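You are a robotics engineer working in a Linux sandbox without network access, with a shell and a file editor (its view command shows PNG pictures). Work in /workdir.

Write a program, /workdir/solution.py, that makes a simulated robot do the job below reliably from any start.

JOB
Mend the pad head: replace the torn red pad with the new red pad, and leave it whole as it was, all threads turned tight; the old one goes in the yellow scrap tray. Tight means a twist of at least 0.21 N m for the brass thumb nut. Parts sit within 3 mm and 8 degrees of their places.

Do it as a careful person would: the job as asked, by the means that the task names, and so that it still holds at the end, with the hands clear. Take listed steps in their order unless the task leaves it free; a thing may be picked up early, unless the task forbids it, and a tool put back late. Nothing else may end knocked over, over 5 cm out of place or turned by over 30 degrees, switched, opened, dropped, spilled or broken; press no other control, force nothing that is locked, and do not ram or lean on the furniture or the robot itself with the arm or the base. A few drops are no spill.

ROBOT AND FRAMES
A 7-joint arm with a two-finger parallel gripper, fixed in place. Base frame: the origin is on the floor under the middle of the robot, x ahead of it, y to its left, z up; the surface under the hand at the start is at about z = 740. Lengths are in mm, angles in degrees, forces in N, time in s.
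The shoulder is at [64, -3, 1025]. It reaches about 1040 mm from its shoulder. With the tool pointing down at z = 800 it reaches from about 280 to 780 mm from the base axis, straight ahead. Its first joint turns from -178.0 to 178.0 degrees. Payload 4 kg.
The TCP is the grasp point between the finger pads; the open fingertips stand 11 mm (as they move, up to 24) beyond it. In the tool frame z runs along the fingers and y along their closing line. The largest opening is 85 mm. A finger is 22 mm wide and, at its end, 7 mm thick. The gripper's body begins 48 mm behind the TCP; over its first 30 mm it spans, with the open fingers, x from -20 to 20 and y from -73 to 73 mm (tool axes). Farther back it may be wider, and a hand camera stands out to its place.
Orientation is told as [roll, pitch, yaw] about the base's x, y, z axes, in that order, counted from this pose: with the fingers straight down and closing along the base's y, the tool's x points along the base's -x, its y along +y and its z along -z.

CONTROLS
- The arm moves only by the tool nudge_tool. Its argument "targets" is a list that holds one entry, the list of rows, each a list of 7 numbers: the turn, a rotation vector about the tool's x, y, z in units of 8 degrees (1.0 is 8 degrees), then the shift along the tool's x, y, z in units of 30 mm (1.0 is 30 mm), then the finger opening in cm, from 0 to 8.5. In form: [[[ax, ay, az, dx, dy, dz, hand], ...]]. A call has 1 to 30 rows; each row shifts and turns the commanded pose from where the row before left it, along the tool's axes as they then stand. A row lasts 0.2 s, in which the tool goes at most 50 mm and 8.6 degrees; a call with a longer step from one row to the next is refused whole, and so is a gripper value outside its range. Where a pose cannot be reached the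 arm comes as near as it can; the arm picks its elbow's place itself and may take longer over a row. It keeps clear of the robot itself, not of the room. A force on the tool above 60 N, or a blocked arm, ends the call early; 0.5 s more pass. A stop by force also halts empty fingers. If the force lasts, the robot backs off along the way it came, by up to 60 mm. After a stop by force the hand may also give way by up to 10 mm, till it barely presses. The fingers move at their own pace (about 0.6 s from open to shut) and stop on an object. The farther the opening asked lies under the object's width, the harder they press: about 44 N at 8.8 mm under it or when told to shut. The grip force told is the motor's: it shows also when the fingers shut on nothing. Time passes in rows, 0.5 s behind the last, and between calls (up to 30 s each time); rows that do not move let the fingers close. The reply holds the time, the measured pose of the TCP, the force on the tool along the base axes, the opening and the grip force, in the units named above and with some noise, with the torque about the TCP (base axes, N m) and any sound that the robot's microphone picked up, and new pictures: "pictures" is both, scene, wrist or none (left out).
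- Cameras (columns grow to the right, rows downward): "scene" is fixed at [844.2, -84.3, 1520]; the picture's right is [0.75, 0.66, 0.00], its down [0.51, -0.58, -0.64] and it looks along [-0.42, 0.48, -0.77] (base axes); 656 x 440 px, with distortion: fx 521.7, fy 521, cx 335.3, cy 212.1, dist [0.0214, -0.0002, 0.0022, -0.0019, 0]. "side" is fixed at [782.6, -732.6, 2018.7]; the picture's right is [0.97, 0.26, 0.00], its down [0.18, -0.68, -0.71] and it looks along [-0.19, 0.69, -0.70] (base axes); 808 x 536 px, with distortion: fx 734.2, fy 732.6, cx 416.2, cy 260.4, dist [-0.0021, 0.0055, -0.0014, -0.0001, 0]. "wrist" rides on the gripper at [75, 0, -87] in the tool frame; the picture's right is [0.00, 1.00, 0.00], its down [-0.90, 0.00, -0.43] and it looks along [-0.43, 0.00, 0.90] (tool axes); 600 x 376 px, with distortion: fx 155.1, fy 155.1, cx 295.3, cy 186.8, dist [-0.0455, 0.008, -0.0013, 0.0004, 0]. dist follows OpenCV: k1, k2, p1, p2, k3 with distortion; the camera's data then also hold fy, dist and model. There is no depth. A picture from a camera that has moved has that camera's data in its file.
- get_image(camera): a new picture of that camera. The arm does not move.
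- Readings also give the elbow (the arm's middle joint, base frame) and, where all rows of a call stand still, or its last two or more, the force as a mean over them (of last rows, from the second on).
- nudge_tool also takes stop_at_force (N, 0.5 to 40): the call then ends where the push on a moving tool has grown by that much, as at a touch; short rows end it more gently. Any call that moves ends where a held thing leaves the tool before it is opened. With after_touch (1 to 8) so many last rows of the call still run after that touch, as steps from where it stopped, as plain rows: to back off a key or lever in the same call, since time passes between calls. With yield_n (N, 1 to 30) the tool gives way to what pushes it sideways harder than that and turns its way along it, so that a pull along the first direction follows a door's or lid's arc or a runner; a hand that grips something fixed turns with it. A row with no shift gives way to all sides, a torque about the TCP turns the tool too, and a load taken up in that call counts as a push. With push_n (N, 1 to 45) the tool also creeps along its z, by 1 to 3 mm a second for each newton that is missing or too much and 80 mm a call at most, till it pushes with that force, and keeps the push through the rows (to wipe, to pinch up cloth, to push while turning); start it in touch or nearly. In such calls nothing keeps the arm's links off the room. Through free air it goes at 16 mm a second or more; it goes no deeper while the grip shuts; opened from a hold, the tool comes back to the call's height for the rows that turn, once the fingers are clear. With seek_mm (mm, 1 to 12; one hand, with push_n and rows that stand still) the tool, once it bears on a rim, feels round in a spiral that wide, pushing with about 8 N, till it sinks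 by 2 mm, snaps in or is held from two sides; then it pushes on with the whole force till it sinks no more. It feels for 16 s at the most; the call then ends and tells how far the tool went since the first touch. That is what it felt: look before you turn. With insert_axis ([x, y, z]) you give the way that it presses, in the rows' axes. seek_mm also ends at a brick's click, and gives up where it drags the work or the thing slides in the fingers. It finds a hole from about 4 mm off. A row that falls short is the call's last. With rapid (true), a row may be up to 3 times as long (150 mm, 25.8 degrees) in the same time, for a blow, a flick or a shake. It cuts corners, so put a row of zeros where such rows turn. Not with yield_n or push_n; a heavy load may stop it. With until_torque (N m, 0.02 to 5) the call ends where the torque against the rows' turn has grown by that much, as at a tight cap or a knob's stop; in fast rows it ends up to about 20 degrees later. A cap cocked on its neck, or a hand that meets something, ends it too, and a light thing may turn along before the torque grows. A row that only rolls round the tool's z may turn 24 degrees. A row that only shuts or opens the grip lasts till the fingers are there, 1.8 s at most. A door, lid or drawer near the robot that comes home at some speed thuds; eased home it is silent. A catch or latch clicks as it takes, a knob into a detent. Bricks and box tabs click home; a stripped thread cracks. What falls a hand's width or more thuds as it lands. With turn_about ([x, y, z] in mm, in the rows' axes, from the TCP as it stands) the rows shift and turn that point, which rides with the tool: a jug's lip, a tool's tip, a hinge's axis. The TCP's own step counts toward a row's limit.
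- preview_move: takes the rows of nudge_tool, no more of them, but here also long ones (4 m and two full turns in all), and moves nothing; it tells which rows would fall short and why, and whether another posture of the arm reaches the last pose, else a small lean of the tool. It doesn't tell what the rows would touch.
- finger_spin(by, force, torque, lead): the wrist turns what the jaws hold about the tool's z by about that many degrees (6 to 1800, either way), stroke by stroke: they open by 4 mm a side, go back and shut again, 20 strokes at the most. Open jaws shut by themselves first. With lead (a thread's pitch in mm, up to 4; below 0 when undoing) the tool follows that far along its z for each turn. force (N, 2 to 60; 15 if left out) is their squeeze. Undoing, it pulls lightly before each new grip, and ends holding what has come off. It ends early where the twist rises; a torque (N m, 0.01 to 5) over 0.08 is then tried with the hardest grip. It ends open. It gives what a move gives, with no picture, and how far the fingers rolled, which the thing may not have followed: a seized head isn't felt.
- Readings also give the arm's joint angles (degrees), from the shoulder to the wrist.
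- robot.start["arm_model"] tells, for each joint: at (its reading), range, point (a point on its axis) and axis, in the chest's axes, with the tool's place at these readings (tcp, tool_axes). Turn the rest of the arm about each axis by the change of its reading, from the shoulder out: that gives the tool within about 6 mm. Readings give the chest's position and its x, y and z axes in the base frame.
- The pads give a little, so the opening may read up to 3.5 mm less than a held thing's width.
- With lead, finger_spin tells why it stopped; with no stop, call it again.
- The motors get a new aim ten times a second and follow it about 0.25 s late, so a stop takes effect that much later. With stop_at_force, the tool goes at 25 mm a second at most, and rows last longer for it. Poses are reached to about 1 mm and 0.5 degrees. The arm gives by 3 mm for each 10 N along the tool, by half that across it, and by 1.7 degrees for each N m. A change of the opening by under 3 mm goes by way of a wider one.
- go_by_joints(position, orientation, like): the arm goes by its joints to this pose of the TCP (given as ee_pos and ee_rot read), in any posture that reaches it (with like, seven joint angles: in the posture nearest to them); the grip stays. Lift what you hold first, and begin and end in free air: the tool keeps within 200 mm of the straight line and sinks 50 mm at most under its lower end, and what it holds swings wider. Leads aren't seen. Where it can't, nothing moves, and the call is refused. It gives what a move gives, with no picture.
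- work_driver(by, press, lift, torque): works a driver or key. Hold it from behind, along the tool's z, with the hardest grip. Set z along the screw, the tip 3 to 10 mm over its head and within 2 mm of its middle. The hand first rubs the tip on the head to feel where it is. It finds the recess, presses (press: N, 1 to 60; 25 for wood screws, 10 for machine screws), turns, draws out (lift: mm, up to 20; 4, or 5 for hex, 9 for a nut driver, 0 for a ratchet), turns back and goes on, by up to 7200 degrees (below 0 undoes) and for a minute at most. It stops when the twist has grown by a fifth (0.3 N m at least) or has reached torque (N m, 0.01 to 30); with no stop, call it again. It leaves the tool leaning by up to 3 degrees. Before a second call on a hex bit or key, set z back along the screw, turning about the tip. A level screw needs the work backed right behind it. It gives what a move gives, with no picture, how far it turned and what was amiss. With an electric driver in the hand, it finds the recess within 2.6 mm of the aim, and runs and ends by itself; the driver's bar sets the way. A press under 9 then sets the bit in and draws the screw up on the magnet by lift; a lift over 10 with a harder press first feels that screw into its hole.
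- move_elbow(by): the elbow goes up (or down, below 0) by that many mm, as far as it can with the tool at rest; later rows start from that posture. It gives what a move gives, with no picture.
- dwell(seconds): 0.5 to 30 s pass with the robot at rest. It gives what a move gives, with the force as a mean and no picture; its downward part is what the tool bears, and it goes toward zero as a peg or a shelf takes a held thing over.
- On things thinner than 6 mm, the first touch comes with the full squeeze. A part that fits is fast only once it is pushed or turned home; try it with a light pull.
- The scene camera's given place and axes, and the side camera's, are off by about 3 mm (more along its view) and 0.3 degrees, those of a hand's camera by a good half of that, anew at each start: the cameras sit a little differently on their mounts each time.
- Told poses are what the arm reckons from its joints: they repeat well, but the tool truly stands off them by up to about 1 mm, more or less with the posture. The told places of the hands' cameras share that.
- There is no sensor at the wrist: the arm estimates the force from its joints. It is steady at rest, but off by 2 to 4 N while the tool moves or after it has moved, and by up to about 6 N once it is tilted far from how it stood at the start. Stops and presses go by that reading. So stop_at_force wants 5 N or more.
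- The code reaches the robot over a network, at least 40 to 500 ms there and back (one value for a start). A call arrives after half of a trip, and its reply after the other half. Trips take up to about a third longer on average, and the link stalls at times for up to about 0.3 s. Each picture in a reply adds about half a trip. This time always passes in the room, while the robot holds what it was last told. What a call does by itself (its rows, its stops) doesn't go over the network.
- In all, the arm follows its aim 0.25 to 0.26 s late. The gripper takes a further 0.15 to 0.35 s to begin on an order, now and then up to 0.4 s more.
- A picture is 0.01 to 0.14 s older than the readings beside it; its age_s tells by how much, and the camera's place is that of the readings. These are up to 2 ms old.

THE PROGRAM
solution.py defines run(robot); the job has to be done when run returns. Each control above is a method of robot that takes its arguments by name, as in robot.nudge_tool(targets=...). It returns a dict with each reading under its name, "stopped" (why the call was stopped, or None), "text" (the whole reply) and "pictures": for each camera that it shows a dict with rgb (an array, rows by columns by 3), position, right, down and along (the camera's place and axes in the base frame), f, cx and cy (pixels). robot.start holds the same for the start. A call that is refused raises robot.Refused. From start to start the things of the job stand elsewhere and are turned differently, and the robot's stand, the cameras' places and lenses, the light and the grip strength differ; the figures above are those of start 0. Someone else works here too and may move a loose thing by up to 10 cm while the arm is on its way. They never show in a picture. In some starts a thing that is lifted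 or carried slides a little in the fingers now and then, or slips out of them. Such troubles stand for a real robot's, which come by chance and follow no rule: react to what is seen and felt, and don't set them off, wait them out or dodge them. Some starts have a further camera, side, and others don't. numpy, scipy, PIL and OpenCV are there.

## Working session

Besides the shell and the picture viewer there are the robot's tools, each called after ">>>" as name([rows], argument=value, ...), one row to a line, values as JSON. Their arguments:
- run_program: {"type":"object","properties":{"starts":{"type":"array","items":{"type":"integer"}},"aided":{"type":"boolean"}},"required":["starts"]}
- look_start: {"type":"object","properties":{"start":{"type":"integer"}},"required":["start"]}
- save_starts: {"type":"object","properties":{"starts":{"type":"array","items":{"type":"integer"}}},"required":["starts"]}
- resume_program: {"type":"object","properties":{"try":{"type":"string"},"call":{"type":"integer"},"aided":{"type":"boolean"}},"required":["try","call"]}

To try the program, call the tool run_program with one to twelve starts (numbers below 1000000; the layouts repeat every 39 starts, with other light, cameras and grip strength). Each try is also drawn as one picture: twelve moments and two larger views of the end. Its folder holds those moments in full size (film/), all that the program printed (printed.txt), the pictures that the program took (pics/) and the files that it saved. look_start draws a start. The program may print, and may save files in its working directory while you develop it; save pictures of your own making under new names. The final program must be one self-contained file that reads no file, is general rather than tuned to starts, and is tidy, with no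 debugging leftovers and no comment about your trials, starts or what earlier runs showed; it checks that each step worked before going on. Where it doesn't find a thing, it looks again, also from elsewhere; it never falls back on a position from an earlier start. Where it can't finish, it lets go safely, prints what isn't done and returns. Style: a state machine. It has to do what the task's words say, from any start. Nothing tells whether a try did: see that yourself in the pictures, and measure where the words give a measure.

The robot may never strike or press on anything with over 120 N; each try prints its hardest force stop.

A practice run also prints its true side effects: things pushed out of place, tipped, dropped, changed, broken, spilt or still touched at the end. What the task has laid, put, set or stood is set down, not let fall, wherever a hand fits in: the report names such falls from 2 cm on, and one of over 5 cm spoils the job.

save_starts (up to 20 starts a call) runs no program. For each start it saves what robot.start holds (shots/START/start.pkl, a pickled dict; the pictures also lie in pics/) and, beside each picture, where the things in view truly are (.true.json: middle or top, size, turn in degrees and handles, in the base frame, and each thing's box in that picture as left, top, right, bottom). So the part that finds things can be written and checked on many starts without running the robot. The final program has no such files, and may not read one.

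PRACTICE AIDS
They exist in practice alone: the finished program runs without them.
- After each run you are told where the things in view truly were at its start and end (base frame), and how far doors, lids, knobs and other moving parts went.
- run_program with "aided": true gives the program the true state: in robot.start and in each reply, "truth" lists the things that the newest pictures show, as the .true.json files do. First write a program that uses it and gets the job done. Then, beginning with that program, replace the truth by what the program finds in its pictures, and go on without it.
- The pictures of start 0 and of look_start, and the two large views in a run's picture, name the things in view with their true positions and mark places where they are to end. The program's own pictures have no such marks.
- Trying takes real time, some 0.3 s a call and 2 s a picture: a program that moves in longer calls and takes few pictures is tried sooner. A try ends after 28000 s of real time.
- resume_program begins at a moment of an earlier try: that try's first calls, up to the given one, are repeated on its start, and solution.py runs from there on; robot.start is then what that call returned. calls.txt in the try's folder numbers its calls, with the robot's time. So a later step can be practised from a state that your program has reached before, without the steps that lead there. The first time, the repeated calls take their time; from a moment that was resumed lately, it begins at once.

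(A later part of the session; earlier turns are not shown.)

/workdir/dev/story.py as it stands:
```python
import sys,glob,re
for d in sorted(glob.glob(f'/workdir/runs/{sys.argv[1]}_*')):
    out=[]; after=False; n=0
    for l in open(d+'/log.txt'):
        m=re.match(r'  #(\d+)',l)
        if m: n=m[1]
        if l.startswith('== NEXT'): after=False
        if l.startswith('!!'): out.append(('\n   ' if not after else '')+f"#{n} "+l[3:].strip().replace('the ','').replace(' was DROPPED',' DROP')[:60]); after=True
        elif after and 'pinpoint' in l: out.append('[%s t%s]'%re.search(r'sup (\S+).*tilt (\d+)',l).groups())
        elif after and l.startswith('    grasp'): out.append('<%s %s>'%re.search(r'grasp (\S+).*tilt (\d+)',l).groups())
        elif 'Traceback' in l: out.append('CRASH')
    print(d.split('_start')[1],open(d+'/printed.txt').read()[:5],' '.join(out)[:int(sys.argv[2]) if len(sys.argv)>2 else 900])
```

>>> run_program(starts=[68,69,71,73,74,76,77,99,39,42,49,61])

```text
start 68: the program ran to its end; ended at 1142 s after 498 calls; force stops 0; side effects: none; picture: runs/013_start68/film.png
truly, at the start (base frame, mm): blue printing pad middle [433.0, 501.0, 783.0], turned -45.0 degrees; new red pad middle [148.0, 611.0, 761.0], turned 12.0 degrees; white printing pad middle [500.0, 433.0, 783.0], turned -45.0 degrees; clamp plate middle [467.0, 467.0, 777.0], turned -45.0 degrees; dust cover middle [467.0, 467.0, 796.0], turned -45.0 degrees; brass thumb nut middle [392.0, 541.0, 788.0], turned -45.0 degrees; brass thumb nut middle [541.0, 393.0, 788.0], turned -45.0 degrees; torn red pad middle [467.0, 467.0, 783.0], turned -45.0 degrees; yellow scrap tray top [592.0, 213.0, 744.0], turned -37.0 degrees; pad head middle [467.0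, 467.0, 771.0], turned -45.0 degrees
truly, at the end (base frame, mm): blue printing pad middle [433.0, 500.0, 783.0], turned -45.0 degrees; new red pad middle [466.0, 467.0, 783.0], turned -44.0 degrees; white printing pad middle [500.0, 433.0, 783.0], turned -45.0 degrees; clamp plate middle [467.0, 466.0, 777.0], turned -45.0 degrees; dust cover middle [467.0, 466.0, 796.0], turned -45.0 degrees; brass thumb nut middle [392.0, 541.0, 788.0], turned -24.0 degrees; brass thumb nut middle [541.0, 392.0, 788.0], turned 19.0 degrees; torn red pad middle [593.0, 218.0, 765.0], turned -45.0 degrees; yellow scrap tray top [592.0, 213.0, 744.0], turned -37.0 degrees; pad head middle [466.0, 466.0, 771.0], turned -45.0 degrees; scrap tray middle [592.0, 213.0, 760.0], turned -37.0 degrees
Done: the new pad is in, both nuts are tight, the cover is on, the torn pad is in the tray.

start 69: the program ran to its end; ended at 1090 s after 444 calls; force stops 0; side effects: none; picture: runs/013_start69/film.png
truly, at the start (base frame, mm): blue printing pad middle [397.0, 465.0, 783.0], turned -45.0 degrees; new red pad middle [338.0, 323.0, 761.0], turned -43.0 degrees; white printing pad middle [465.0, 398.0, 783.0], turned -45.0 degrees; clamp plate middle [431.0, 432.0, 777.0], turned -45.0 degrees; dust cover middle [431.0, 432.0, 796.0], turned -45.0 degrees; brass thumb nut middle [357.0, 506.0, 788.0], turned -45.0 degrees; brass thumb nut middle [505.0, 357.0, 788.0], turned -45.0 degrees; torn red pad middle [431.0, 432.0, 783.0], turned -45.0 degrees; yellow scrap tray top [446.0, 253.0, 744.0], turned -41.0 degrees; pad head middle [431.0, 432.0, 771.0], turned -45.0 degrees
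truly, at the end (base frame, mm): blue printing pad middle [397.0, 465.0, 783.0], turned -45.0 degrees; new red pad middle [431.0, 431.0, 783.0], turned -45.0 degrees; white printing pad middle [465.0, 398.0, 783.0], turned -45.0 degrees; clamp plate middle [431.0, 432.0, 777.0], turned -45.0 degrees; dust cover middle [431.0, 432.0, 796.0], turned -45.0 degrees; brass thumb nut middle [357.0, 506.0, 788.0], turned -164.0 degrees; brass thumb nut middle [505.0, 357.0, 788.0], turned 20.0 degrees; torn red pad middle [449.0, 253.0, 765.0], turned -45.0 degrees; yellow scrap tray top [446.0, 253.0, 744.0], turned -41.0 degrees; scrap tray middle [446.0, 253.0, 760.0], turned -41.0 degrees; pad head middle [431.0, 431.0, 771.0], turned -45.0 degrees; leaflet middle [620.0, 567.0, 873.0], turned -26.0 degrees
Done: the new pad is in, both nuts are tight, the cover is on, the torn pad is in the tray.
PARK#83

start 71: the program ran to its end; ended at 1055 s after 413 calls; force stops 0; side effects: none; picture: runs/013_start71/film.png
truly, at the start (base frame, mm): blue printing pad middle [539.0, 465.0, 783.0], turned -45.0 degrees; new red pad middle [388.0, 476.0, 761.0], turned -14.0 degrees; white printing pad middle [607.0, 398.0, 783.0], turned -45.0 degrees; clamp plate middle [573.0, 432.0, 777.0], turned -45.0 degrees; dust cover middle [573.0, 432.0, 796.0], turned -45.0 degrees; brass thumb nut middle [498.0, 506.0, 788.0], turned -45.0 degrees; brass thumb nut middle [647.0, 357.0, 788.0], turned -45.0 degrees; torn red pad middle [573.0, 432.0, 783.0], turned -45.0 degrees; yellow scrap tray top [774.0, 244.0, 744.0], turned -72.0 degrees
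truly, at the end (base frame, mm): blue printing pad middle [539.0, 465.0, 783.0], turned -45.0 degrees; new red pad middle [573.0, 431.0, 783.0], turned -45.0 degrees; white printing pad middle [607.0, 398.0, 783.0], turned -45.0 degrees; clamp plate middle [573.0, 432.0, 777.0], turned -45.0 degrees; dust cover middle [573.0, 431.0, 796.0], turned -45.0 degrees; brass thumb nut middle [499.0, 506.0, 788.0], turned -20.0 degrees; brass thumb nut middle [647.0, 357.0, 788.0], turned 37.0 degrees; torn red pad middle [781.0, 246.0, 765.0], turned 29.0 degrees; yellow scrap tray top [774.0, 244.0, 744.0], turned -72.0 degrees; pad head middle [573.0, 432.0, 771.0], turned -45.0 degrees; scrap tray middle [774.0, 244.0, 760.0], turned -72.0 degrees; leaflet middle [645.0, 691.0, 873.0], turned -38.0 degrees
Done: the new pad is in, both nuts are tight, the cover is on, the torn pad is in the tray.
LIFT#158

start 73: the program ran to its end; ended at 1012 s after 424 calls; force stops 0; side effects: none; picture: runs/013_start73/film.png
truly, at the start (base frame, mm): blue printing pad middle [433.0, 359.0, 783.0], turned -45.0 degrees; new red pad middle [444.0, 212.0, 761.0], turned 105.0 degrees; white printing pad middle [501.0, 292.0, 783.0], turned -45.0 degrees; clamp plate middle [467.0, 325.0, 777.0], turned -45.0 degrees; dust cover middle [467.0, 325.0, 796.0], turned -45.0 degrees; brass thumb nut middle [392.0, 400.0, 788.0], turned -45.0 degrees; brass thumb nut middle [541.0, 251.0, 788.0], turned -45.0 degrees; torn red pad middle [467.0, 325.0, 783.0], turned -45.0 degrees; yellow scrap tray top [600.0, 71.0, 744.0], turned -64.0 degrees; scrap tray middle [600.0, 71.0, 760.0], turned -64.0 degrees; pad head middle [467.0, 325.0, 771.0], turned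 -45.0 degrees
truly, at the end (base frame, mm): blue printing pad middle [433.0, 360.0, 783.0], turned -45.0 degrees; new red pad middle [466.0, 326.0, 783.0], turned 135.0 degrees; white printing pad middle [500.0, 292.0, 783.0], turned -45.0 degrees; clamp plate middle [467.0, 326.0, 777.0], turned -45.0 degrees; dust cover middle [468.0, 326.0, 796.0], turned -45.0 degrees; brass thumb nut middle [392.0, 400.0, 788.0], turned -8.0 degrees; brass thumb nut middle [541.0, 252.0, 788.0], turned 44.0 degrees; torn red pad middle [598.0, 66.0, 765.0], turned -45.0 degrees; yellow scrap tray top [600.0, 71.0, 744.0], turned -64.0 degrees; pad head middle [467.0, 326.0, 771.0], turned -45.0 degrees; scrap tray middle [600.0, 71.0, 760.0], turned -64.0 degrees; leaflet middle [625.0, 512.0, 873.0], turned -33.0 degrees
Done: the new pad is in, both nuts are tight, the cover is on, the torn pad is in the tray.
PICK#249

start 74: the program ran to its end; ended at 1719 s after 655 calls; force stops 0; side effects: ph head tipped; ph head was pushed out of place; picture: runs/013_start74/film.png
truly, at the start (base frame, mm): blue printing pad middle [503.0, 359.0, 783.0], turned -45.0 degrees; new red pad middle [346.0, 456.0, 761.0], turned -39.0 degrees; white printing pad middle [571.0, 292.0, 783.0], turned -45.0 degrees; clamp plate middle [537.0, 325.0, 777.0], turned -45.0 degrees; dust cover middle [537.0, 325.0, 796.0], turned -45.0 degrees; brass thumb nut middle [463.0, 400.0, 788.0], turned -45.0 degrees; brass thumb nut middle [612.0, 251.0, 788.0], turned -45.0 degrees; torn red pad middle [537.0, 325.0, 783.0], turned -45.0 degrees; yellow scrap tray top [725.0, 101.0, 744.0], turned -41.0 degrees
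truly, at the end (base frame, mm): blue printing pad middle [472.0, 328.0, 780.0], turned -44.0 degrees; new red pad middle [504.0, 292.0, 776.0], turned -44.0 degrees; white printing pad middle [566.0, 239.0, 779.0], turned 46.0 degrees; clamp plate middle [495.0, 285.0, 780.0], turned -54.0 degrees; dust cover middle [602.0, 50.0, 756.0], turned -45.0 degrees; brass thumb nut middle [333.0, 360.0, 748.0], turned 30.0 degrees; brass thumb nut middle [687.0, 318.0, 748.0], turned 48.0 degrees; torn red pad middle [775.0, 37.0, 765.0], turned -45.0 degrees; yellow scrap tray top [778.0, 33.0, 744.0], turned -45.0 degrees; pad head middle [519.0, 306.0, 781.0], turned -44.0 degrees; scrap tray middle [778.0, 33.0, 760.0], turned -45.0 degrees; leaflet middle [543.0, 553.0, 873.0], turned -39.0 degrees
Stopped, because the arm stopped short: out of reach. Not done: clamp plate not fitted; thumb nut not fitted; thumb nut not fitted; dust cover not fitted
FIT#256 PARK#259 LOCATE#300 LOCATE#339 LOCATE#379 LOCATE#418 LOCATE#457 LOCATE#497 LOCATE#536 LOCATE#576 LOCATE#615 LOCATE#654 RETREAT#655

start 76: the program ran to its end; ended at 1069 s after 414 calls; force stops 0; side effects: none; picture: runs/013_start76/film.png
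truly, at the start (base frame, mm): blue printing pad middle [362.0, 501.0, 783.0], turned -45.0 degrees; new red pad middle [298.0, 433.0, 761.0], turned -106.0 degrees; white printing pad middle [430.0, 433.0, 783.0], turned -45.0 degrees; clamp plate middle [396.0, 467.0, 777.0], turned -45.0 degrees; dust cover middle [396.0, 467.0, 796.0], turned -45.0 degrees; brass thumb nut middle [322.0, 541.0, 788.0], turned -45.0 degrees; brass thumb nut middle [470.0, 393.0, 788.0], turned -45.0 degrees; torn red pad middle [396.0, 467.0, 783.0], turned -45.0 degrees; yellow scrap tray top [500.0, 194.0, 744.0], turned -66.0 degrees; scrap tray middle [500.0, 194.0, 760.0], turned -66.0 degrees; pad head middle [396.0, 467.0, 771.0], turned -45.0 degrees; leaflet middle [617.0, 644.0, 873.0], turned -27.0 degrees
truly, at the end (base frame, mm): blue printing pad middle [362.0, 501.0, 783.0], turned -45.0 degrees; new red pad middle [396.0, 467.0, 783.0], turned -135.0 degrees; white printing pad middle [429.0, 433.0, 783.0], turned -45.0 degrees; clamp plate middle [395.0, 468.0, 777.0], turned -45.0 degrees; dust cover middle [395.0, 467.0, 796.0], turned -45.0 degrees; brass thumb nut middle [321.0, 541.0, 788.0], turned -40.0 degrees; brass thumb nut middle [470.0, 393.0, 788.0], turned 20.0 degrees; torn red pad middle [503.0, 188.0, 765.0], turned -45.0 degrees; yellow scrap tray top [500.0, 194.0, 744.0], turned -66.0 degrees; pad head middle [396.0, 467.0, 771.0], turned -45.0 degrees; scrap tray middle [500.0, 194.0, 760.0], turned -66.0 degrees
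Done: the new pad is in, both nuts are tight, the cover is on, the torn pad is in the tray.
LIFT#224

start 77: the program ran to its end; ended at 1065 s after 441 calls; force stops 0; side effects: none; picture: runs/013_start77/film.png
truly, at the start (base frame, mm): blue printing pad middle [362.0, 501.0, 783.0], turned -45.0 degrees; new red pad middle [232.0, 479.0, 761.0], turned 111.0 degrees; white printing pad middle [430.0, 433.0, 783.0], turned -45.0 degrees; clamp plate middle [396.0, 467.0, 777.0], turned -45.0 degrees; dust cover middle [396.0, 467.0, 796.0], turned -45.0 degrees; brass thumb nut middle [322.0, 541.0, 788.0], turned -45.0 degrees; brass thumb nut middle [470.0, 392.0, 788.0], turned -45.0 degrees; torn red pad middle [396.0, 467.0, 783.0], turned -45.0 degrees; yellow scrap tray top [536.0, 248.0, 744.0], turned -57.0 degrees; scrap tray middle [536.0, 248.0, 760.0], turned -57.0 degrees
truly, at the end (base frame, mm): blue printing pad middle [362.0, 500.0, 783.0], turned -45.0 degrees; new red pad middle [396.0, 466.0, 783.0], turned 135.0 degrees; white printing pad middle [430.0, 432.0, 783.0], turned -45.0 degrees; clamp plate middle [396.0, 466.0, 777.0], turned -45.0 degrees; dust cover middle [396.0, 467.0, 796.0], turned -45.0 degrees; brass thumb nut middle [322.0, 540.0, 788.0], turned -39.0 degrees; brass thumb nut middle [470.0, 392.0, 788.0], turned 22.0 degrees; torn red pad middle [533.0, 247.0, 765.0], turned -44.0 degrees; yellow scrap tray top [537.0, 248.0, 744.0], turned -57.0 degrees; pad head middle [396.0, 466.0, 771.0], turned -45.0 degrees; scrap tray middle [537.0, 248.0, 760.0], turned -57.0 degrees
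Done: the new pad is in, both nuts are tight, the cover is on, the torn pad is in the tray.

start 99: the program ran to its end; ended at 992 s after 417 calls; force stops 0; side effects: none; picture: runs/013_start99/film.png
truly, at the start (base frame, mm): blue printing pad middle [503.0, 501.0, 783.0], turned -45.0 degrees; new red pad middle [516.0, 598.0, 761.0], turned 144.0 degrees; white printing pad middle [571.0, 433.0, 783.0], turned -45.0 degrees; clamp plate middle [537.0, 467.0, 777.0], turned -45.0 degrees; dust cover middle [537.0, 467.0, 796.0], turned -45.0 degrees; brass thumb nut middle [463.0, 541.0, 788.0], turned -45.0 degrees; brass thumb nut middle [611.0, 393.0, 788.0], turned -45.0 degrees; torn red pad middle [537.0, 467.0, 783.0], turned -45.0 degrees; yellow scrap tray top [732.0, 272.0, 744.0], turned -19.0 degrees; pad head middle [537.0, 467.0, 771.0], turned -45.0 degrees
truly, at the end (base frame, mm): blue printing pad middle [503.0, 501.0, 783.0], turned -45.0 degrees; new red pad middle [537.0, 467.0, 783.0], turned 135.0 degrees; white printing pad middle [571.0, 433.0, 783.0], turned -45.0 degrees; clamp plate middle [537.0, 467.0, 777.0], turned -45.0 degrees; dust cover middle [537.0, 467.0, 796.0], turned -45.0 degrees; brass thumb nut middle [463.0, 541.0, 788.0], turned -38.0 degrees; brass thumb nut middle [611.0, 393.0, 788.0], turned 21.0 degrees; torn red pad middle [729.0, 268.0, 765.0], turned -15.0 degrees; yellow scrap tray top [732.0, 272.0, 744.0], turned -19.0 degrees; pad head middle [537.0, 467.0, 771.0], turned -45.0 degrees; scrap tray middle [732.0, 272.0, 760.0], turned -19.0 degrees; leaflet middle [736.0, 622.0, 873.0], turned -49.0 degrees
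Done: the new pad is in, both nuts are tight, the cover is on, the torn pad is in the tray.

start 39: the program ran to its end; ended at 939 s after 420 calls; force stops 0; side effects: none; picture: runs/013_start39/film.png
truly, at the start (base frame, mm): blue printing pad middle [433.0, 501.0, 783.0], turned -45.0 degrees; new red pad middle [312.0, 651.0, 761.0], turned -171.0 degrees; white printing pad middle [500.0, 433.0, 783.0], turned -45.0 degrees; clamp plate middle [467.0, 467.0, 777.0], turned -45.0 degrees; dust cover middle [467.0, 467.0, 796.0], turned -45.0 degrees; brass thumb nut middle [392.0, 541.0, 788.0], turned -45.0 degrees; brass thumb nut middle [541.0, 393.0, 788.0], turned -45.0 degrees; torn red pad middle [467.0, 467.0, 783.0], turned -45.0 degrees; yellow scrap tray top [620.0, 212.0, 744.0], turned -23.0 degrees; scrap tray middle [620.0, 212.0, 760.0], turned -23.0 degrees; pad head middle [467.0, 467.0, 771.0], turned -45.0 degrees
truly, at the end (base frame, mm): blue printing pad middle [433.0, 501.0, 783.0], turned -45.0 degrees; new red pad middle [467.0, 467.0, 783.0], turned 135.0 degrees; white printing pad middle [501.0, 433.0, 783.0], turned -45.0 degrees; clamp plate middle [466.0, 467.0, 777.0], turned -45.0 degrees; dust cover middle [467.0, 467.0, 796.0], turned -45.0 degrees; brass thumb nut middle [392.0, 541.0, 788.0], turned -38.0 degrees; brass thumb nut middle [541.0, 393.0, 788.0], turned 21.0 degrees; torn red pad middle [624.0, 211.0, 765.0], turned -45.0 degrees; yellow scrap tray top [620.0, 212.0, 744.0], turned -23.0 degrees; pad head middle [467.0, 467.0, 771.0], turned -45.0 degrees; scrap tray middle [620.0, 212.0, 760.0], turned -23.0 degrees
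Done: the new pad is in, both nuts are tight, the cover is on, the torn pad is in the tray.

start 42: the program ran to its end; ended at 1025 s after 436 calls; force stops 0; side effects: none; picture: runs/013_start42/film.png
truly, at the start (base frame, mm): blue printing pad middle [468.0, 465.0, 783.0], turned -45.0 degrees; new red pad middle [324.0, 671.0, 761.0], turned 96.0 degrees; white printing pad middle [536.0, 397.0, 783.0], turned -45.0 degrees; clamp plate middle [502.0, 431.0, 777.0], turned -45.0 degrees; dust cover middle [502.0, 431.0, 796.0], turned -45.0 degrees; brass thumb nut middle [428.0, 506.0, 788.0], turned -45.0 degrees; brass thumb nut middle [576.0, 357.0, 788.0], turned -45.0 degrees; torn red pad middle [502.0, 431.0, 783.0], turned -45.0 degrees; yellow scrap tray top [675.0, 226.0, 744.0], turned -51.0 degrees; pad head middle [502.0, 431.0, 771.0], turned -45.0 degrees
truly, at the end (base frame, mm): blue printing pad middle [468.0, 465.0, 783.0], turned -45.0 degrees; new red pad middle [502.0, 431.0, 783.0], turned 135.0 degrees; white printing pad middle [536.0, 397.0, 783.0], turned -45.0 degrees; clamp plate middle [501.0, 432.0, 777.0], turned -45.0 degrees; dust cover middle [502.0, 432.0, 796.0], turned -45.0 degrees; brass thumb nut middle [428.0, 506.0, 788.0], turned -36.0 degrees; brass thumb nut middle [576.0, 357.0, 788.0], turned 24.0 degrees; torn red pad middle [680.0, 224.0, 765.0], turned -45.0 degrees; yellow scrap tray top [675.0, 226.0, 744.0], turned -51.0 degrees; pad head middle [502.0, 431.0, 771.0], turned -45.0 degrees; scrap tray middle [675.0, 226.0, 760.0], turned -51.0 degrees; leaflet middle [696.0, 620.0, 873.0], turned -36.0 degrees
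Done: the new pad is in, both nuts are tight, the cover is on, the torn pad is in the tray.

start 49: the program ran to its end; ended at 1300 s after 525 calls; force stops 0; side effects: none; picture: runs/013_start49/film.png
truly, at the start (base frame, mm): blue printing pad middle [539.0, 395.0, 783.0], turned -45.0 degrees; new red pad middle [430.0, 594.0, 761.0], turned -21.0 degrees; white printing pad middle [607.0, 327.0, 783.0], turned -45.0 degrees; clamp plate middle [573.0, 361.0, 777.0], turned -45.0 degrees; dust cover middle [573.0, 361.0, 796.0], turned -45.0 degrees; brass thumb nut middle [498.0, 435.0, 788.0], turned -45.0 degrees; brass thumb nut middle [647.0, 287.0, 788.0], turned -45.0 degrees; torn red pad middle [573.0, 361.0, 783.0], turned -45.0 degrees; yellow scrap tray top [704.0, 91.0, 744.0], turned -26.0 degrees; scrap tray middle [704.0, 91.0, 760.0], turned -26.0 degrees
truly, at the end (base frame, mm): blue printing pad middle [538.0, 395.0, 783.0], turned -45.0 degrees; new red pad middle [572.0, 361.0, 783.0], turned -135.0 degrees; white printing pad middle [606.0, 327.0, 783.0], turned -45.0 degrees; clamp plate middle [573.0, 361.0, 777.0], turned -45.0 degrees; dust cover middle [573.0, 361.0, 796.0], turned -45.0 degrees; brass thumb nut middle [498.0, 435.0, 788.0], turned -9.0 degrees; brass thumb nut middle [647.0, 287.0, 788.0], turned 36.0 degrees; torn red pad middle [705.0, 85.0, 765.0], turned -45.0 degrees; yellow scrap tray top [704.0, 91.0, 744.0], turned -26.0 degrees; pad head middle [572.0, 361.0, 771.0], turned -45.0 degrees; scrap tray middle [704.0, 91.0, 760.0], turned -26.0 degrees; leaflet middle [725.0, 511.0, 873.0], turned -47.0 degrees
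Done: the new pad is in, both nuts are tight, the cover is on, the torn pad is in the tray.
FIT#194

start 61: the program ran to its end; ended at 1173 s after 418 calls; force stops 0; side effects: none; picture: runs/013_start61/film.png
truly, at the start (base frame, mm): blue printing pad middle [503.0, 430.0, 783.0], turned -45.0 degrees; new red pad middle [434.0, 656.0, 761.0], turned -159.0 degrees; white printing pad middle [571.0, 362.0, 783.0], turned -45.0 degrees; clamp plate middle [537.0, 396.0, 777.0], turned -45.0 degrees; dust cover middle [537.0, 396.0, 796.0], turned -45.0 degrees; brass thumb nut middle [463.0, 470.0, 788.0], turned -45.0 degrees; brass thumb nut middle [612.0, 322.0, 788.0], turned -45.0 degrees; torn red pad middle [537.0, 396.0, 783.0], turned -45.0 degrees; yellow scrap tray top [789.0, 221.0, 744.0], turned -22.0 degrees
truly, at the end (base frame, mm): blue printing pad middle [503.0, 430.0, 783.0], turned -45.0 degrees; new red pad middle [537.0, 396.0, 783.0], turned 135.0 degrees; white printing pad middle [571.0, 362.0, 783.0], turned -45.0 degrees; clamp plate middle [538.0, 396.0, 777.0], turned -45.0 degrees; dust cover middle [538.0, 396.0, 796.0], turned -45.0 degrees; brass thumb nut middle [463.0, 470.0, 788.0], turned -24.0 degrees; brass thumb nut middle [611.0, 322.0, 788.0], turned 32.0 degrees; torn red pad middle [785.0, 208.0, 765.0], turned -121.0 degrees; yellow scrap tray top [789.0, 221.0, 744.0], turned -22.0 degrees; pad head middle [537.0, 396.0, 771.0], turned -45.0 degrees; scrap tray middle [789.0, 221.0, 760.0], turned -22.0 degrees
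Done: the new pad is in, both nuts are tight, the cover is on, the torn pad is in the tray.
```

```bash
cd /workdir; python3 dev/story.py 013 1500; grep -n "" runs/013_start74/log.txt | awk '/== PICK clamp plate/{c++} c>=2' | cut -c1-260 | head -60
```

```text
39 Done: 
42 Done: 
49 Done: 
   #194 FIT: new pad slipped out of fingers [1.20 t6] <w33.5 0> <w42 0> <w42 0>
61 Done: 
68 Done: 
69 Done: 
   #83 PARK: thumb nut slipped out of fingers [1.42 t0] <w30 0>
71 Done: 
   #158 LIFT: torn pad slipped out of fingers [1.17 t4] <w33.5 0>
73 Done: 
   #249 PICK: thumb nut isn't where it was [0.43 t75] [1.43 t0] <w30 0>
74 Stopp 
   #256 FIT: clamp plate doesn't go into its place #259 PARK: clamp plate slipped out of fingers [0.14 t48] [0.13 t45] [0.13 t41] #300 LOCATE: arm stopped short: out of reach [0.18 t51] [0.13 t16] [0.15 t40] #339 LOCATE: arm stopped short: out of reach [0.19 t23] [0.14 t45] [0.14 t26] #379 LOCATE: arm stopped short: out of reach [0.15 t42] [0.18 t15] [0.16 t27] #418 LOCATE: arm stopped short: out of reach [0.18 t22] [0.18 t43] [0.19 t53] #457 LOCATE: arm stopped short: out of reach [0.17 t16] [0.14 t33] [0.13 t13] #497 LOCATE: arm stopped short: out of reach [0.17 t47] [0.18 t46] [0.15 t9] #536 LOCATE: arm stopped short: out of reach [0.14 t18] [0.14 t19] [0.15 t30] #576 LOCATE: arm stopped short: out of reach [0.16 t0] [0.14 t25] [0.15 t9] #615 LOCATE: arm stopped short: out of reach [0.15 t30] [0.13 t43] [0.16 t9] #654 LOCATE: arm stopped short: out of reach #655 RETREAT: arm stopped short: out of reach
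76 Done: 
   #224 LIFT: clamp plate slipped out of fingers [1.42 t0] <w56 0>
77 Done: 
99 Done: 
331:== PICK clamp plate call 221 t 492.6 cpu 24
332:    grasp w56 (1.5, 9) tilt 0 [ 0.   0.  21.3  0.   0.   0. ] open 74
333:  #222 nudge10  t495.8 p[459.6, 247.4, 787.9] r[-0.1, -0.1, -44.7] F[-1.1, -0.8, 0.6] Tz0.12 w74.1 g0.0 j3 -58.4 j7 56.5 e1257 
334:  #223 nudge1 {'pictures': 'wrist'} t496.6 p[459.5, 247.4, 787.7] r[-0.1, -0.1, -44.7] F[-0.8, -0.98, 0.23] Tz0.04 w74.1 g0.1 j3 -58.4 j7 56.5 e1257 
335:    fit PLATE n1 sup 0.83 step [0.42 0.3  0.   0.   0.   0.11] -> [460.05 247.29 740.5  -44.57   0.     0.  ]
336:  #224 nudge2  t497.7 p[460.4, 247.3, 781.9] r[-0.1, -0.1, -44.7] F[-1.9, -0.2, -0.2] Tz0.02 w74.1 g0.1 j3 -57.8 j7 56.3 e1254 
337:  #225 nudge4 {'stop_at_force': 8.0} t499.0 p[459.9, 246.8, 763.3] r[-0.2, -0.1, -44.8] F[-0.8, 0.5, 0.9] Tz0.16 w74.1 g0.1 j3 -56.1 j7 55.1 e1245 
338:  #226 nudge1  t499.8 p[460.3, 246.8, 763.8] r[-0.1, -0.1, -44.8] F[-0.76, 0.9, 0.51] Tz0.06 w74.1 g0.0 j3 -56.1 j7 55.1 e1245 
339:  #227 nudge2  t500.8 p[460.1, 247.9, 761.7] r[0.1, 0.2, -44.4] F[-0.7, -1.6, 0.8] Tz-0.04 w74.1 g0.0 j3 -56.1 j7 55.4 e1243 
340:  #228 nudge2  t502.6 p[460.0, 247.3, 762.0] r[0.1, 0.2, -44.4] F[-0.64, -0.37, 0.53] Tz-0.2 w56.1 g39.5 j3 -56.1 j7 55.5 e1243 
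341:  #229 nudge1 {'pictures': 'wrist'} t503.4 p[460.0, 247.5, 762.0] r[0.1, 0.1, -44.4] F[-0.28, -0.26, 0.9] Tz0.01 w56.1 g39.9 j3 -56.1 j7 55.3 e1244 
342:    fit PLATE n1 sup 0.99 step [-0.   -0.55  0.    0.    0.   -0.04] -> [459.67 246.9  740.5  -44.61   0.     0.  ]
343:== LIFT clamp plate call 229 t 503.4 cpu 24
344:  #230 nudge13 {'stop_at_force': 16} t506.7 p[459.6, 247.7, 798.0] r[0.1, 0.2, -44.4] F[-0.6, -0.7, -4.1] Tz0.04 w56.1 g39.2 j3 -58.9 j7 58.1 e1264 
345:== FIT clamp plate call 230 t 506.7 cpu 24
346:  #231 nudge11  t509.5 p[536.9, 325.4, 837.6] r[0.1, 0.2, -44.4] F[-1.57, -1.01, -1.89] Tz0.03 w56.1 g39.3 j3 -59.3 j7 68.5 e1232 
347:  #232 nudge1 {'pictures': 'wrist'} t510.3 p[536.9, 325.4, 837.6] r[0.1, 0.2, -44.4] F[-2.37, -1.18, -1.78] Tz-0.01 w56.1 g38.6 j3 -59.3 j7 68.5 e1232 
348:    fit PLATE n1 sup 0.90 step [ 0.5   0.12 -0.14  0.09 -0.27  0.01] -> [536.98 324.56 815.96 -44.6   -0.17   0.09]
349:  #233 nudge2  t511.4 p[537.6, 325.6, 834.7] r[0.1, 0.2, -44.9] F[-1.7, -1.6, -2.5] Tz-0.09 w56.1 g39.2 j3 -59.1 j7 68.1 e1230 
350:  #234 nudge3 {'stop_at_force': 8.0} t512.5 p[537.0, 325.8, 825.3] r[0.1, -0.4, -45.0] F[-1.1, -1.1, 2.8] Tz0.02 w56.1 g39.7 j3 -58.2 j7 67.2 e1228 
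351:  #235 nudge2  t513.5 p[537.0, 325.8, 824.8] r[0.0, -0.4, -44.9] F[-2.9, -0.3, 2.9] Tz0.1 w56.1 g39.3 j3 -58.1 j7 67.2 e1228 
352:  #236 nudge2  t514.5 p[537.1, 325.8, 821.8] r[0.0, 0.1, -45.0] F[-3.0, -0.7, 4.4] Tz-0.01 w56.1 g40.0 j3 -58.2 j7 67.4 e1225 
353:  #237 nudge2  t515.5 p[537.0, 325.8, 819.7] r[0.1, -0.1, -44.6] F[-3.5, 0.7, 6.4] Tz-0.08 w56.1 g39.4 j3 -58.1 j7 67.5 e1225 
354:  #238 nudge2  t516.4 p[537.0, 326.1, 818.5] r[0.1, -0.1, -44.6] F[-5.3, 0.9, 7.3] Tz-0.12 w56.1 g39.6 j3 -58.0 j7 67.5 e1224 
355:  #239 nudge2  t517.4 p[537.1, 326.3, 817.7] r[0.0, 0.4, -44.7] F[-6.0, 2.8, 9.2] Tz-0.15 w56.1 g39.4 j3 -58.2 j7 67.8 e1222 
356:  #240 nudge2  t518.4 p[537.1, 326.4, 817.3] r[0.1, 0.5, -44.6] F[-4.0, 3.5, 9.5] Tz-0.03 w56.1 g39.4 j3 -58.2 j7 67.9 e1222 
357:  #241 nudge7 {'stop_at_force': 5} t520.4 p[536.9, 326.7, 815.6] r[0.1, 0.2, -44.7] F[-5.5, 2.1, 13.7] Tz0.17 w56.1 g40.3 j3 -57.9 j7 67.5 e1222 
358:  #242 nudge19 {'stop_at_force': 6} t521.9 p[536.5, 326.7, 815.4] r[0.0, 0.1, -44.7] F[-1.8, -0.4, -0.4] Tz-0.17 w56.1 g39.4 j3 -57.6 j7 67.5 e1223 stopped in row 5: the force on the tool changed by as much as was asked; the commanded pose now lies on the 
359:  #243 nudge1  t522.6 p[536.8, 326.9, 815.5] r[0.0, 0.2, -44.6] F[-2.76, -0.6, -0.75] Tz-0.14 w56.1 g40.3 j3 -57.7 j7 67.7 e1223 
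360:  #244 nudge3 {'push_n': 8, 'seek_mm': 3} t539.8 p[533.6, 324.7, 813.9] r[-0.2, 0.6, -47.2] F[-2.2, -1.62, 5.28] Tz0.22 w56.1 g39.3 j3 -55.6 j7 66.1 e1229 the tool went since the first touch: [-2.9, -2.3, -1.0]
361:  #245 nudge1  t540.6 p[533.8, 324.9, 813.9] r[-0.1, 0.6, -47.1] F[-4.31, -4.27, 6.59] Tz0.05 w56.1 g39.5 j3 -55.6 j7 66.2 e1229 
362:  #246 nudge2  t541.5 p[533.5, 324.6, 814.1] r[-0.2, 0.5, -47.4] F[-1.5, 0.9, -3.7] Tz0.22 w56.1 g39.4 j3 -55.4 j7 66.0 e1230 
363:  #247 nudge2  t542.5 p[535.1, 325.8, 815.6] r[-0.4, 0.0, -45.9] F[-4.5, 2.3, -9.2] Tz-0.13 w56.1 g39.1 j3 -55.4 j7 67.3 e1229 
364:  #248 nudge2  t543.5 p[535.9, 326.9, 816.3] r[0.1, -0.1, -45.0] F[-4.0, 2.5, -9.6] Tz-0.06 w56.1 g39.1 j3 -55.5 j7 67.9 e1230 
365:  #249 nudge2  t544.5 p[536.0, 326.9, 816.5] r[0.2, 0.1, -44.8] F[-5.3, 3.9, -10.6] Tz-0.09 w56.1 g39.5 j3 -55.6 j7 68.2 e1230 
366:  #250 nudge2  t545.4 p[535.9, 326.7, 816.6] r[0.2, 0.3, -44.9] F[-6.4, 6.8, -11.8] Tz-0.21 w56.1 g39.2 j3 -55.7 j7 68.2 e1230 
367:  #251 nudge2  t546.4 p[536.5, 327.1, 816.6] r[0.1, 0.4, -44.5] F[-8.3, 6.9, -11.7] Tz-0.34 w56.1 g39.6 j3 -55.7 j7 68.8 e1229 
368:  #252 nudge6 {'stop_at_force': 5} t548.3 p[537.0, 326.9, 815.7] r[0.2, 1.1, -44.5] F[-1.4, 0.6, -2.5] Tz0.01 w56.1 g39.2 j3 -56.0 j7 69.4 e1227 stopped in row 6: the force on the tool changed by as much as was asked; the commanded pose now lies on the row
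369:  #253 nudge1  t549.1 p[537.0, 326.9, 815.7] r[0.2, 1.1, -44.5] F[-0.94, 0.11, -2.5] Tz-0.01 w56.1 g38.7 j3 -56.0 j7 69.4 e1227 
370:  #254 nudge3 {'push_n': 8, 'seek_mm': 3} t566.2 p[536.8, 327.2, 814.1] r[0.7, 0.7, -43.8] F[-1.86, 1.37, 5.77] Tz-0.28 w56.1 g39.3 j3 -54.1 j7 70.2 e1233 the tool went since the first touch: [-0.4, 0.2, -0.7]
371:  #255 nudge1  t567.0 p[536.8, 327.2, 814.1] r[0.7, 0.7, -43.8] F[-1.69, 7.71, 5.74] Tz-0.27 w56.1 g39.4 j3 -54.1 j7 70.2 e1233 
372:  #256 nudge5  t568.6 p[533.8, 325.2, 819.4] r[0.3, 0.5, -45.2] F[-2.0, 12.6, -16.8] Tz-0.83 w56.1 g40.1 j3 -53.7 j7 68.9 e1239 
373:!! FIT: the clamp plate doesn't go into its place
374:== RECOVER clamp plate call 256 t 568.6 cpu 24
375:  #257 nudge4 {'stop_at_force': 16} t570.0 p[533.9, 321.9, 831.3] r[-0.1, 1.1, -44.8] F[-4.1, 7.2, -21.5] Tz-0.42 w56.4 g39.7 j3 -54.5 j7 70.6 e1244 
376:== PARK clamp plate call 257 t 570.0 cpu 24
377:  #258 nudge1 {'pictures': 'wrist'} t570.8 p[534.0, 321.9, 831.5] r[-0.1, 1.0, -44.8] F[-4.33, 7.18, -21.72] Tz-0.48 w56.4 g39.7 j3 -54.4 j7 70.6 e1244 
378:    fit PLATE n1 sup 0.95 step [  1.02   0.42  -0.06   1.32 -12.82  -0.73] -> [534.39 321.06 809.92 -45.86 -11.91   1.2 ]
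379:    SLID clamp plate [  1.02   0.42  -0.06   1.32 -12.82  -0.73]
380:  #259 nudge11  t573.1 p[509.0, 283.8, 840.4] r[0.1, 5.3, -44.1] F[0.0, -2.2, -0.1] Tz-0.06 w45.6 g0.0 j3 -57.6 j7 73.0 e1261 stopped in row 6: the held thing left the tool; the commanded pose is now the measured one
381:!! PARK: the clamp plate slipped out of the fingers
382:== RECOVER clamp plate call 259 t 573.1 cpu 25
383:  #260 nudge2  t574.3 p[508.5, 285.3, 840.4] r[0.2, 5.3, -44.2] F[-0.01, -1.6, 0.18] Tz-0.04 w65.7 g0.1 j3 -57.6 j7 72.9 e1261 
384:  #261 nudge3 {'stop_at_force': 16} t575.4 p[509.0, 284.8, 851.4] r[0.2, 5.3, -44.2] F[-0.6, 1.5, 0.1] Tz0.0 w65.7 g0.0 j3 -58.1 j7 73.4 e1266 
385:== LOCATE clamp plate call 261 t 575.4 cpu 25
386:  #262 nudge30  t582.5 p[501.3, 293.2, 871.0] r[-0.4, 0.0, 124.8] F[0.8, -1.0, 0.3] Tz-0.1 w85.2 g0.1 j3 -9.0 j7 -94.0 e1350 
387:  #263 nudge3  t583.6 p[501.6, 293.7, 871.5] r[-0.3, -0.1, 124.8] F[-0.23, -0.27, 0.41] Tz-0.04 w85.2 g0.1 j3 -9.0 j7 -94.0 e1350 
388:  #264 nudge1 {'pictures': 'wrist'} t584.4 p[501.6, 293.7, 871.6] r[-0.3, -0.1, 124.8] F[-0.21, 0.07, 0.47] Tz-0.11 w85.2 g0.1 j3 -9.0 j7 -94.0 e1350 
389:  #265 nudge17  t588.5 p[402.6, 237.0, 871.4] r[-0.1, 0.0, -155.2] F[-0.38, -0.14, -0.15] Tz-0.08 w85.2 g0.1 j3 -31.8 j7 -29.7 e1387 
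390:  #266 nudge1 {'pictures': 'wrist'} t589.2 p[402.5, 237.0, 871.3] r[-0.1, 0.0, -155.2] F[-0.16, -0.12, -0.19] Tz-0.09 w85.2 g0.1 j3 -31.8 j7 -29.8 e1387 
```

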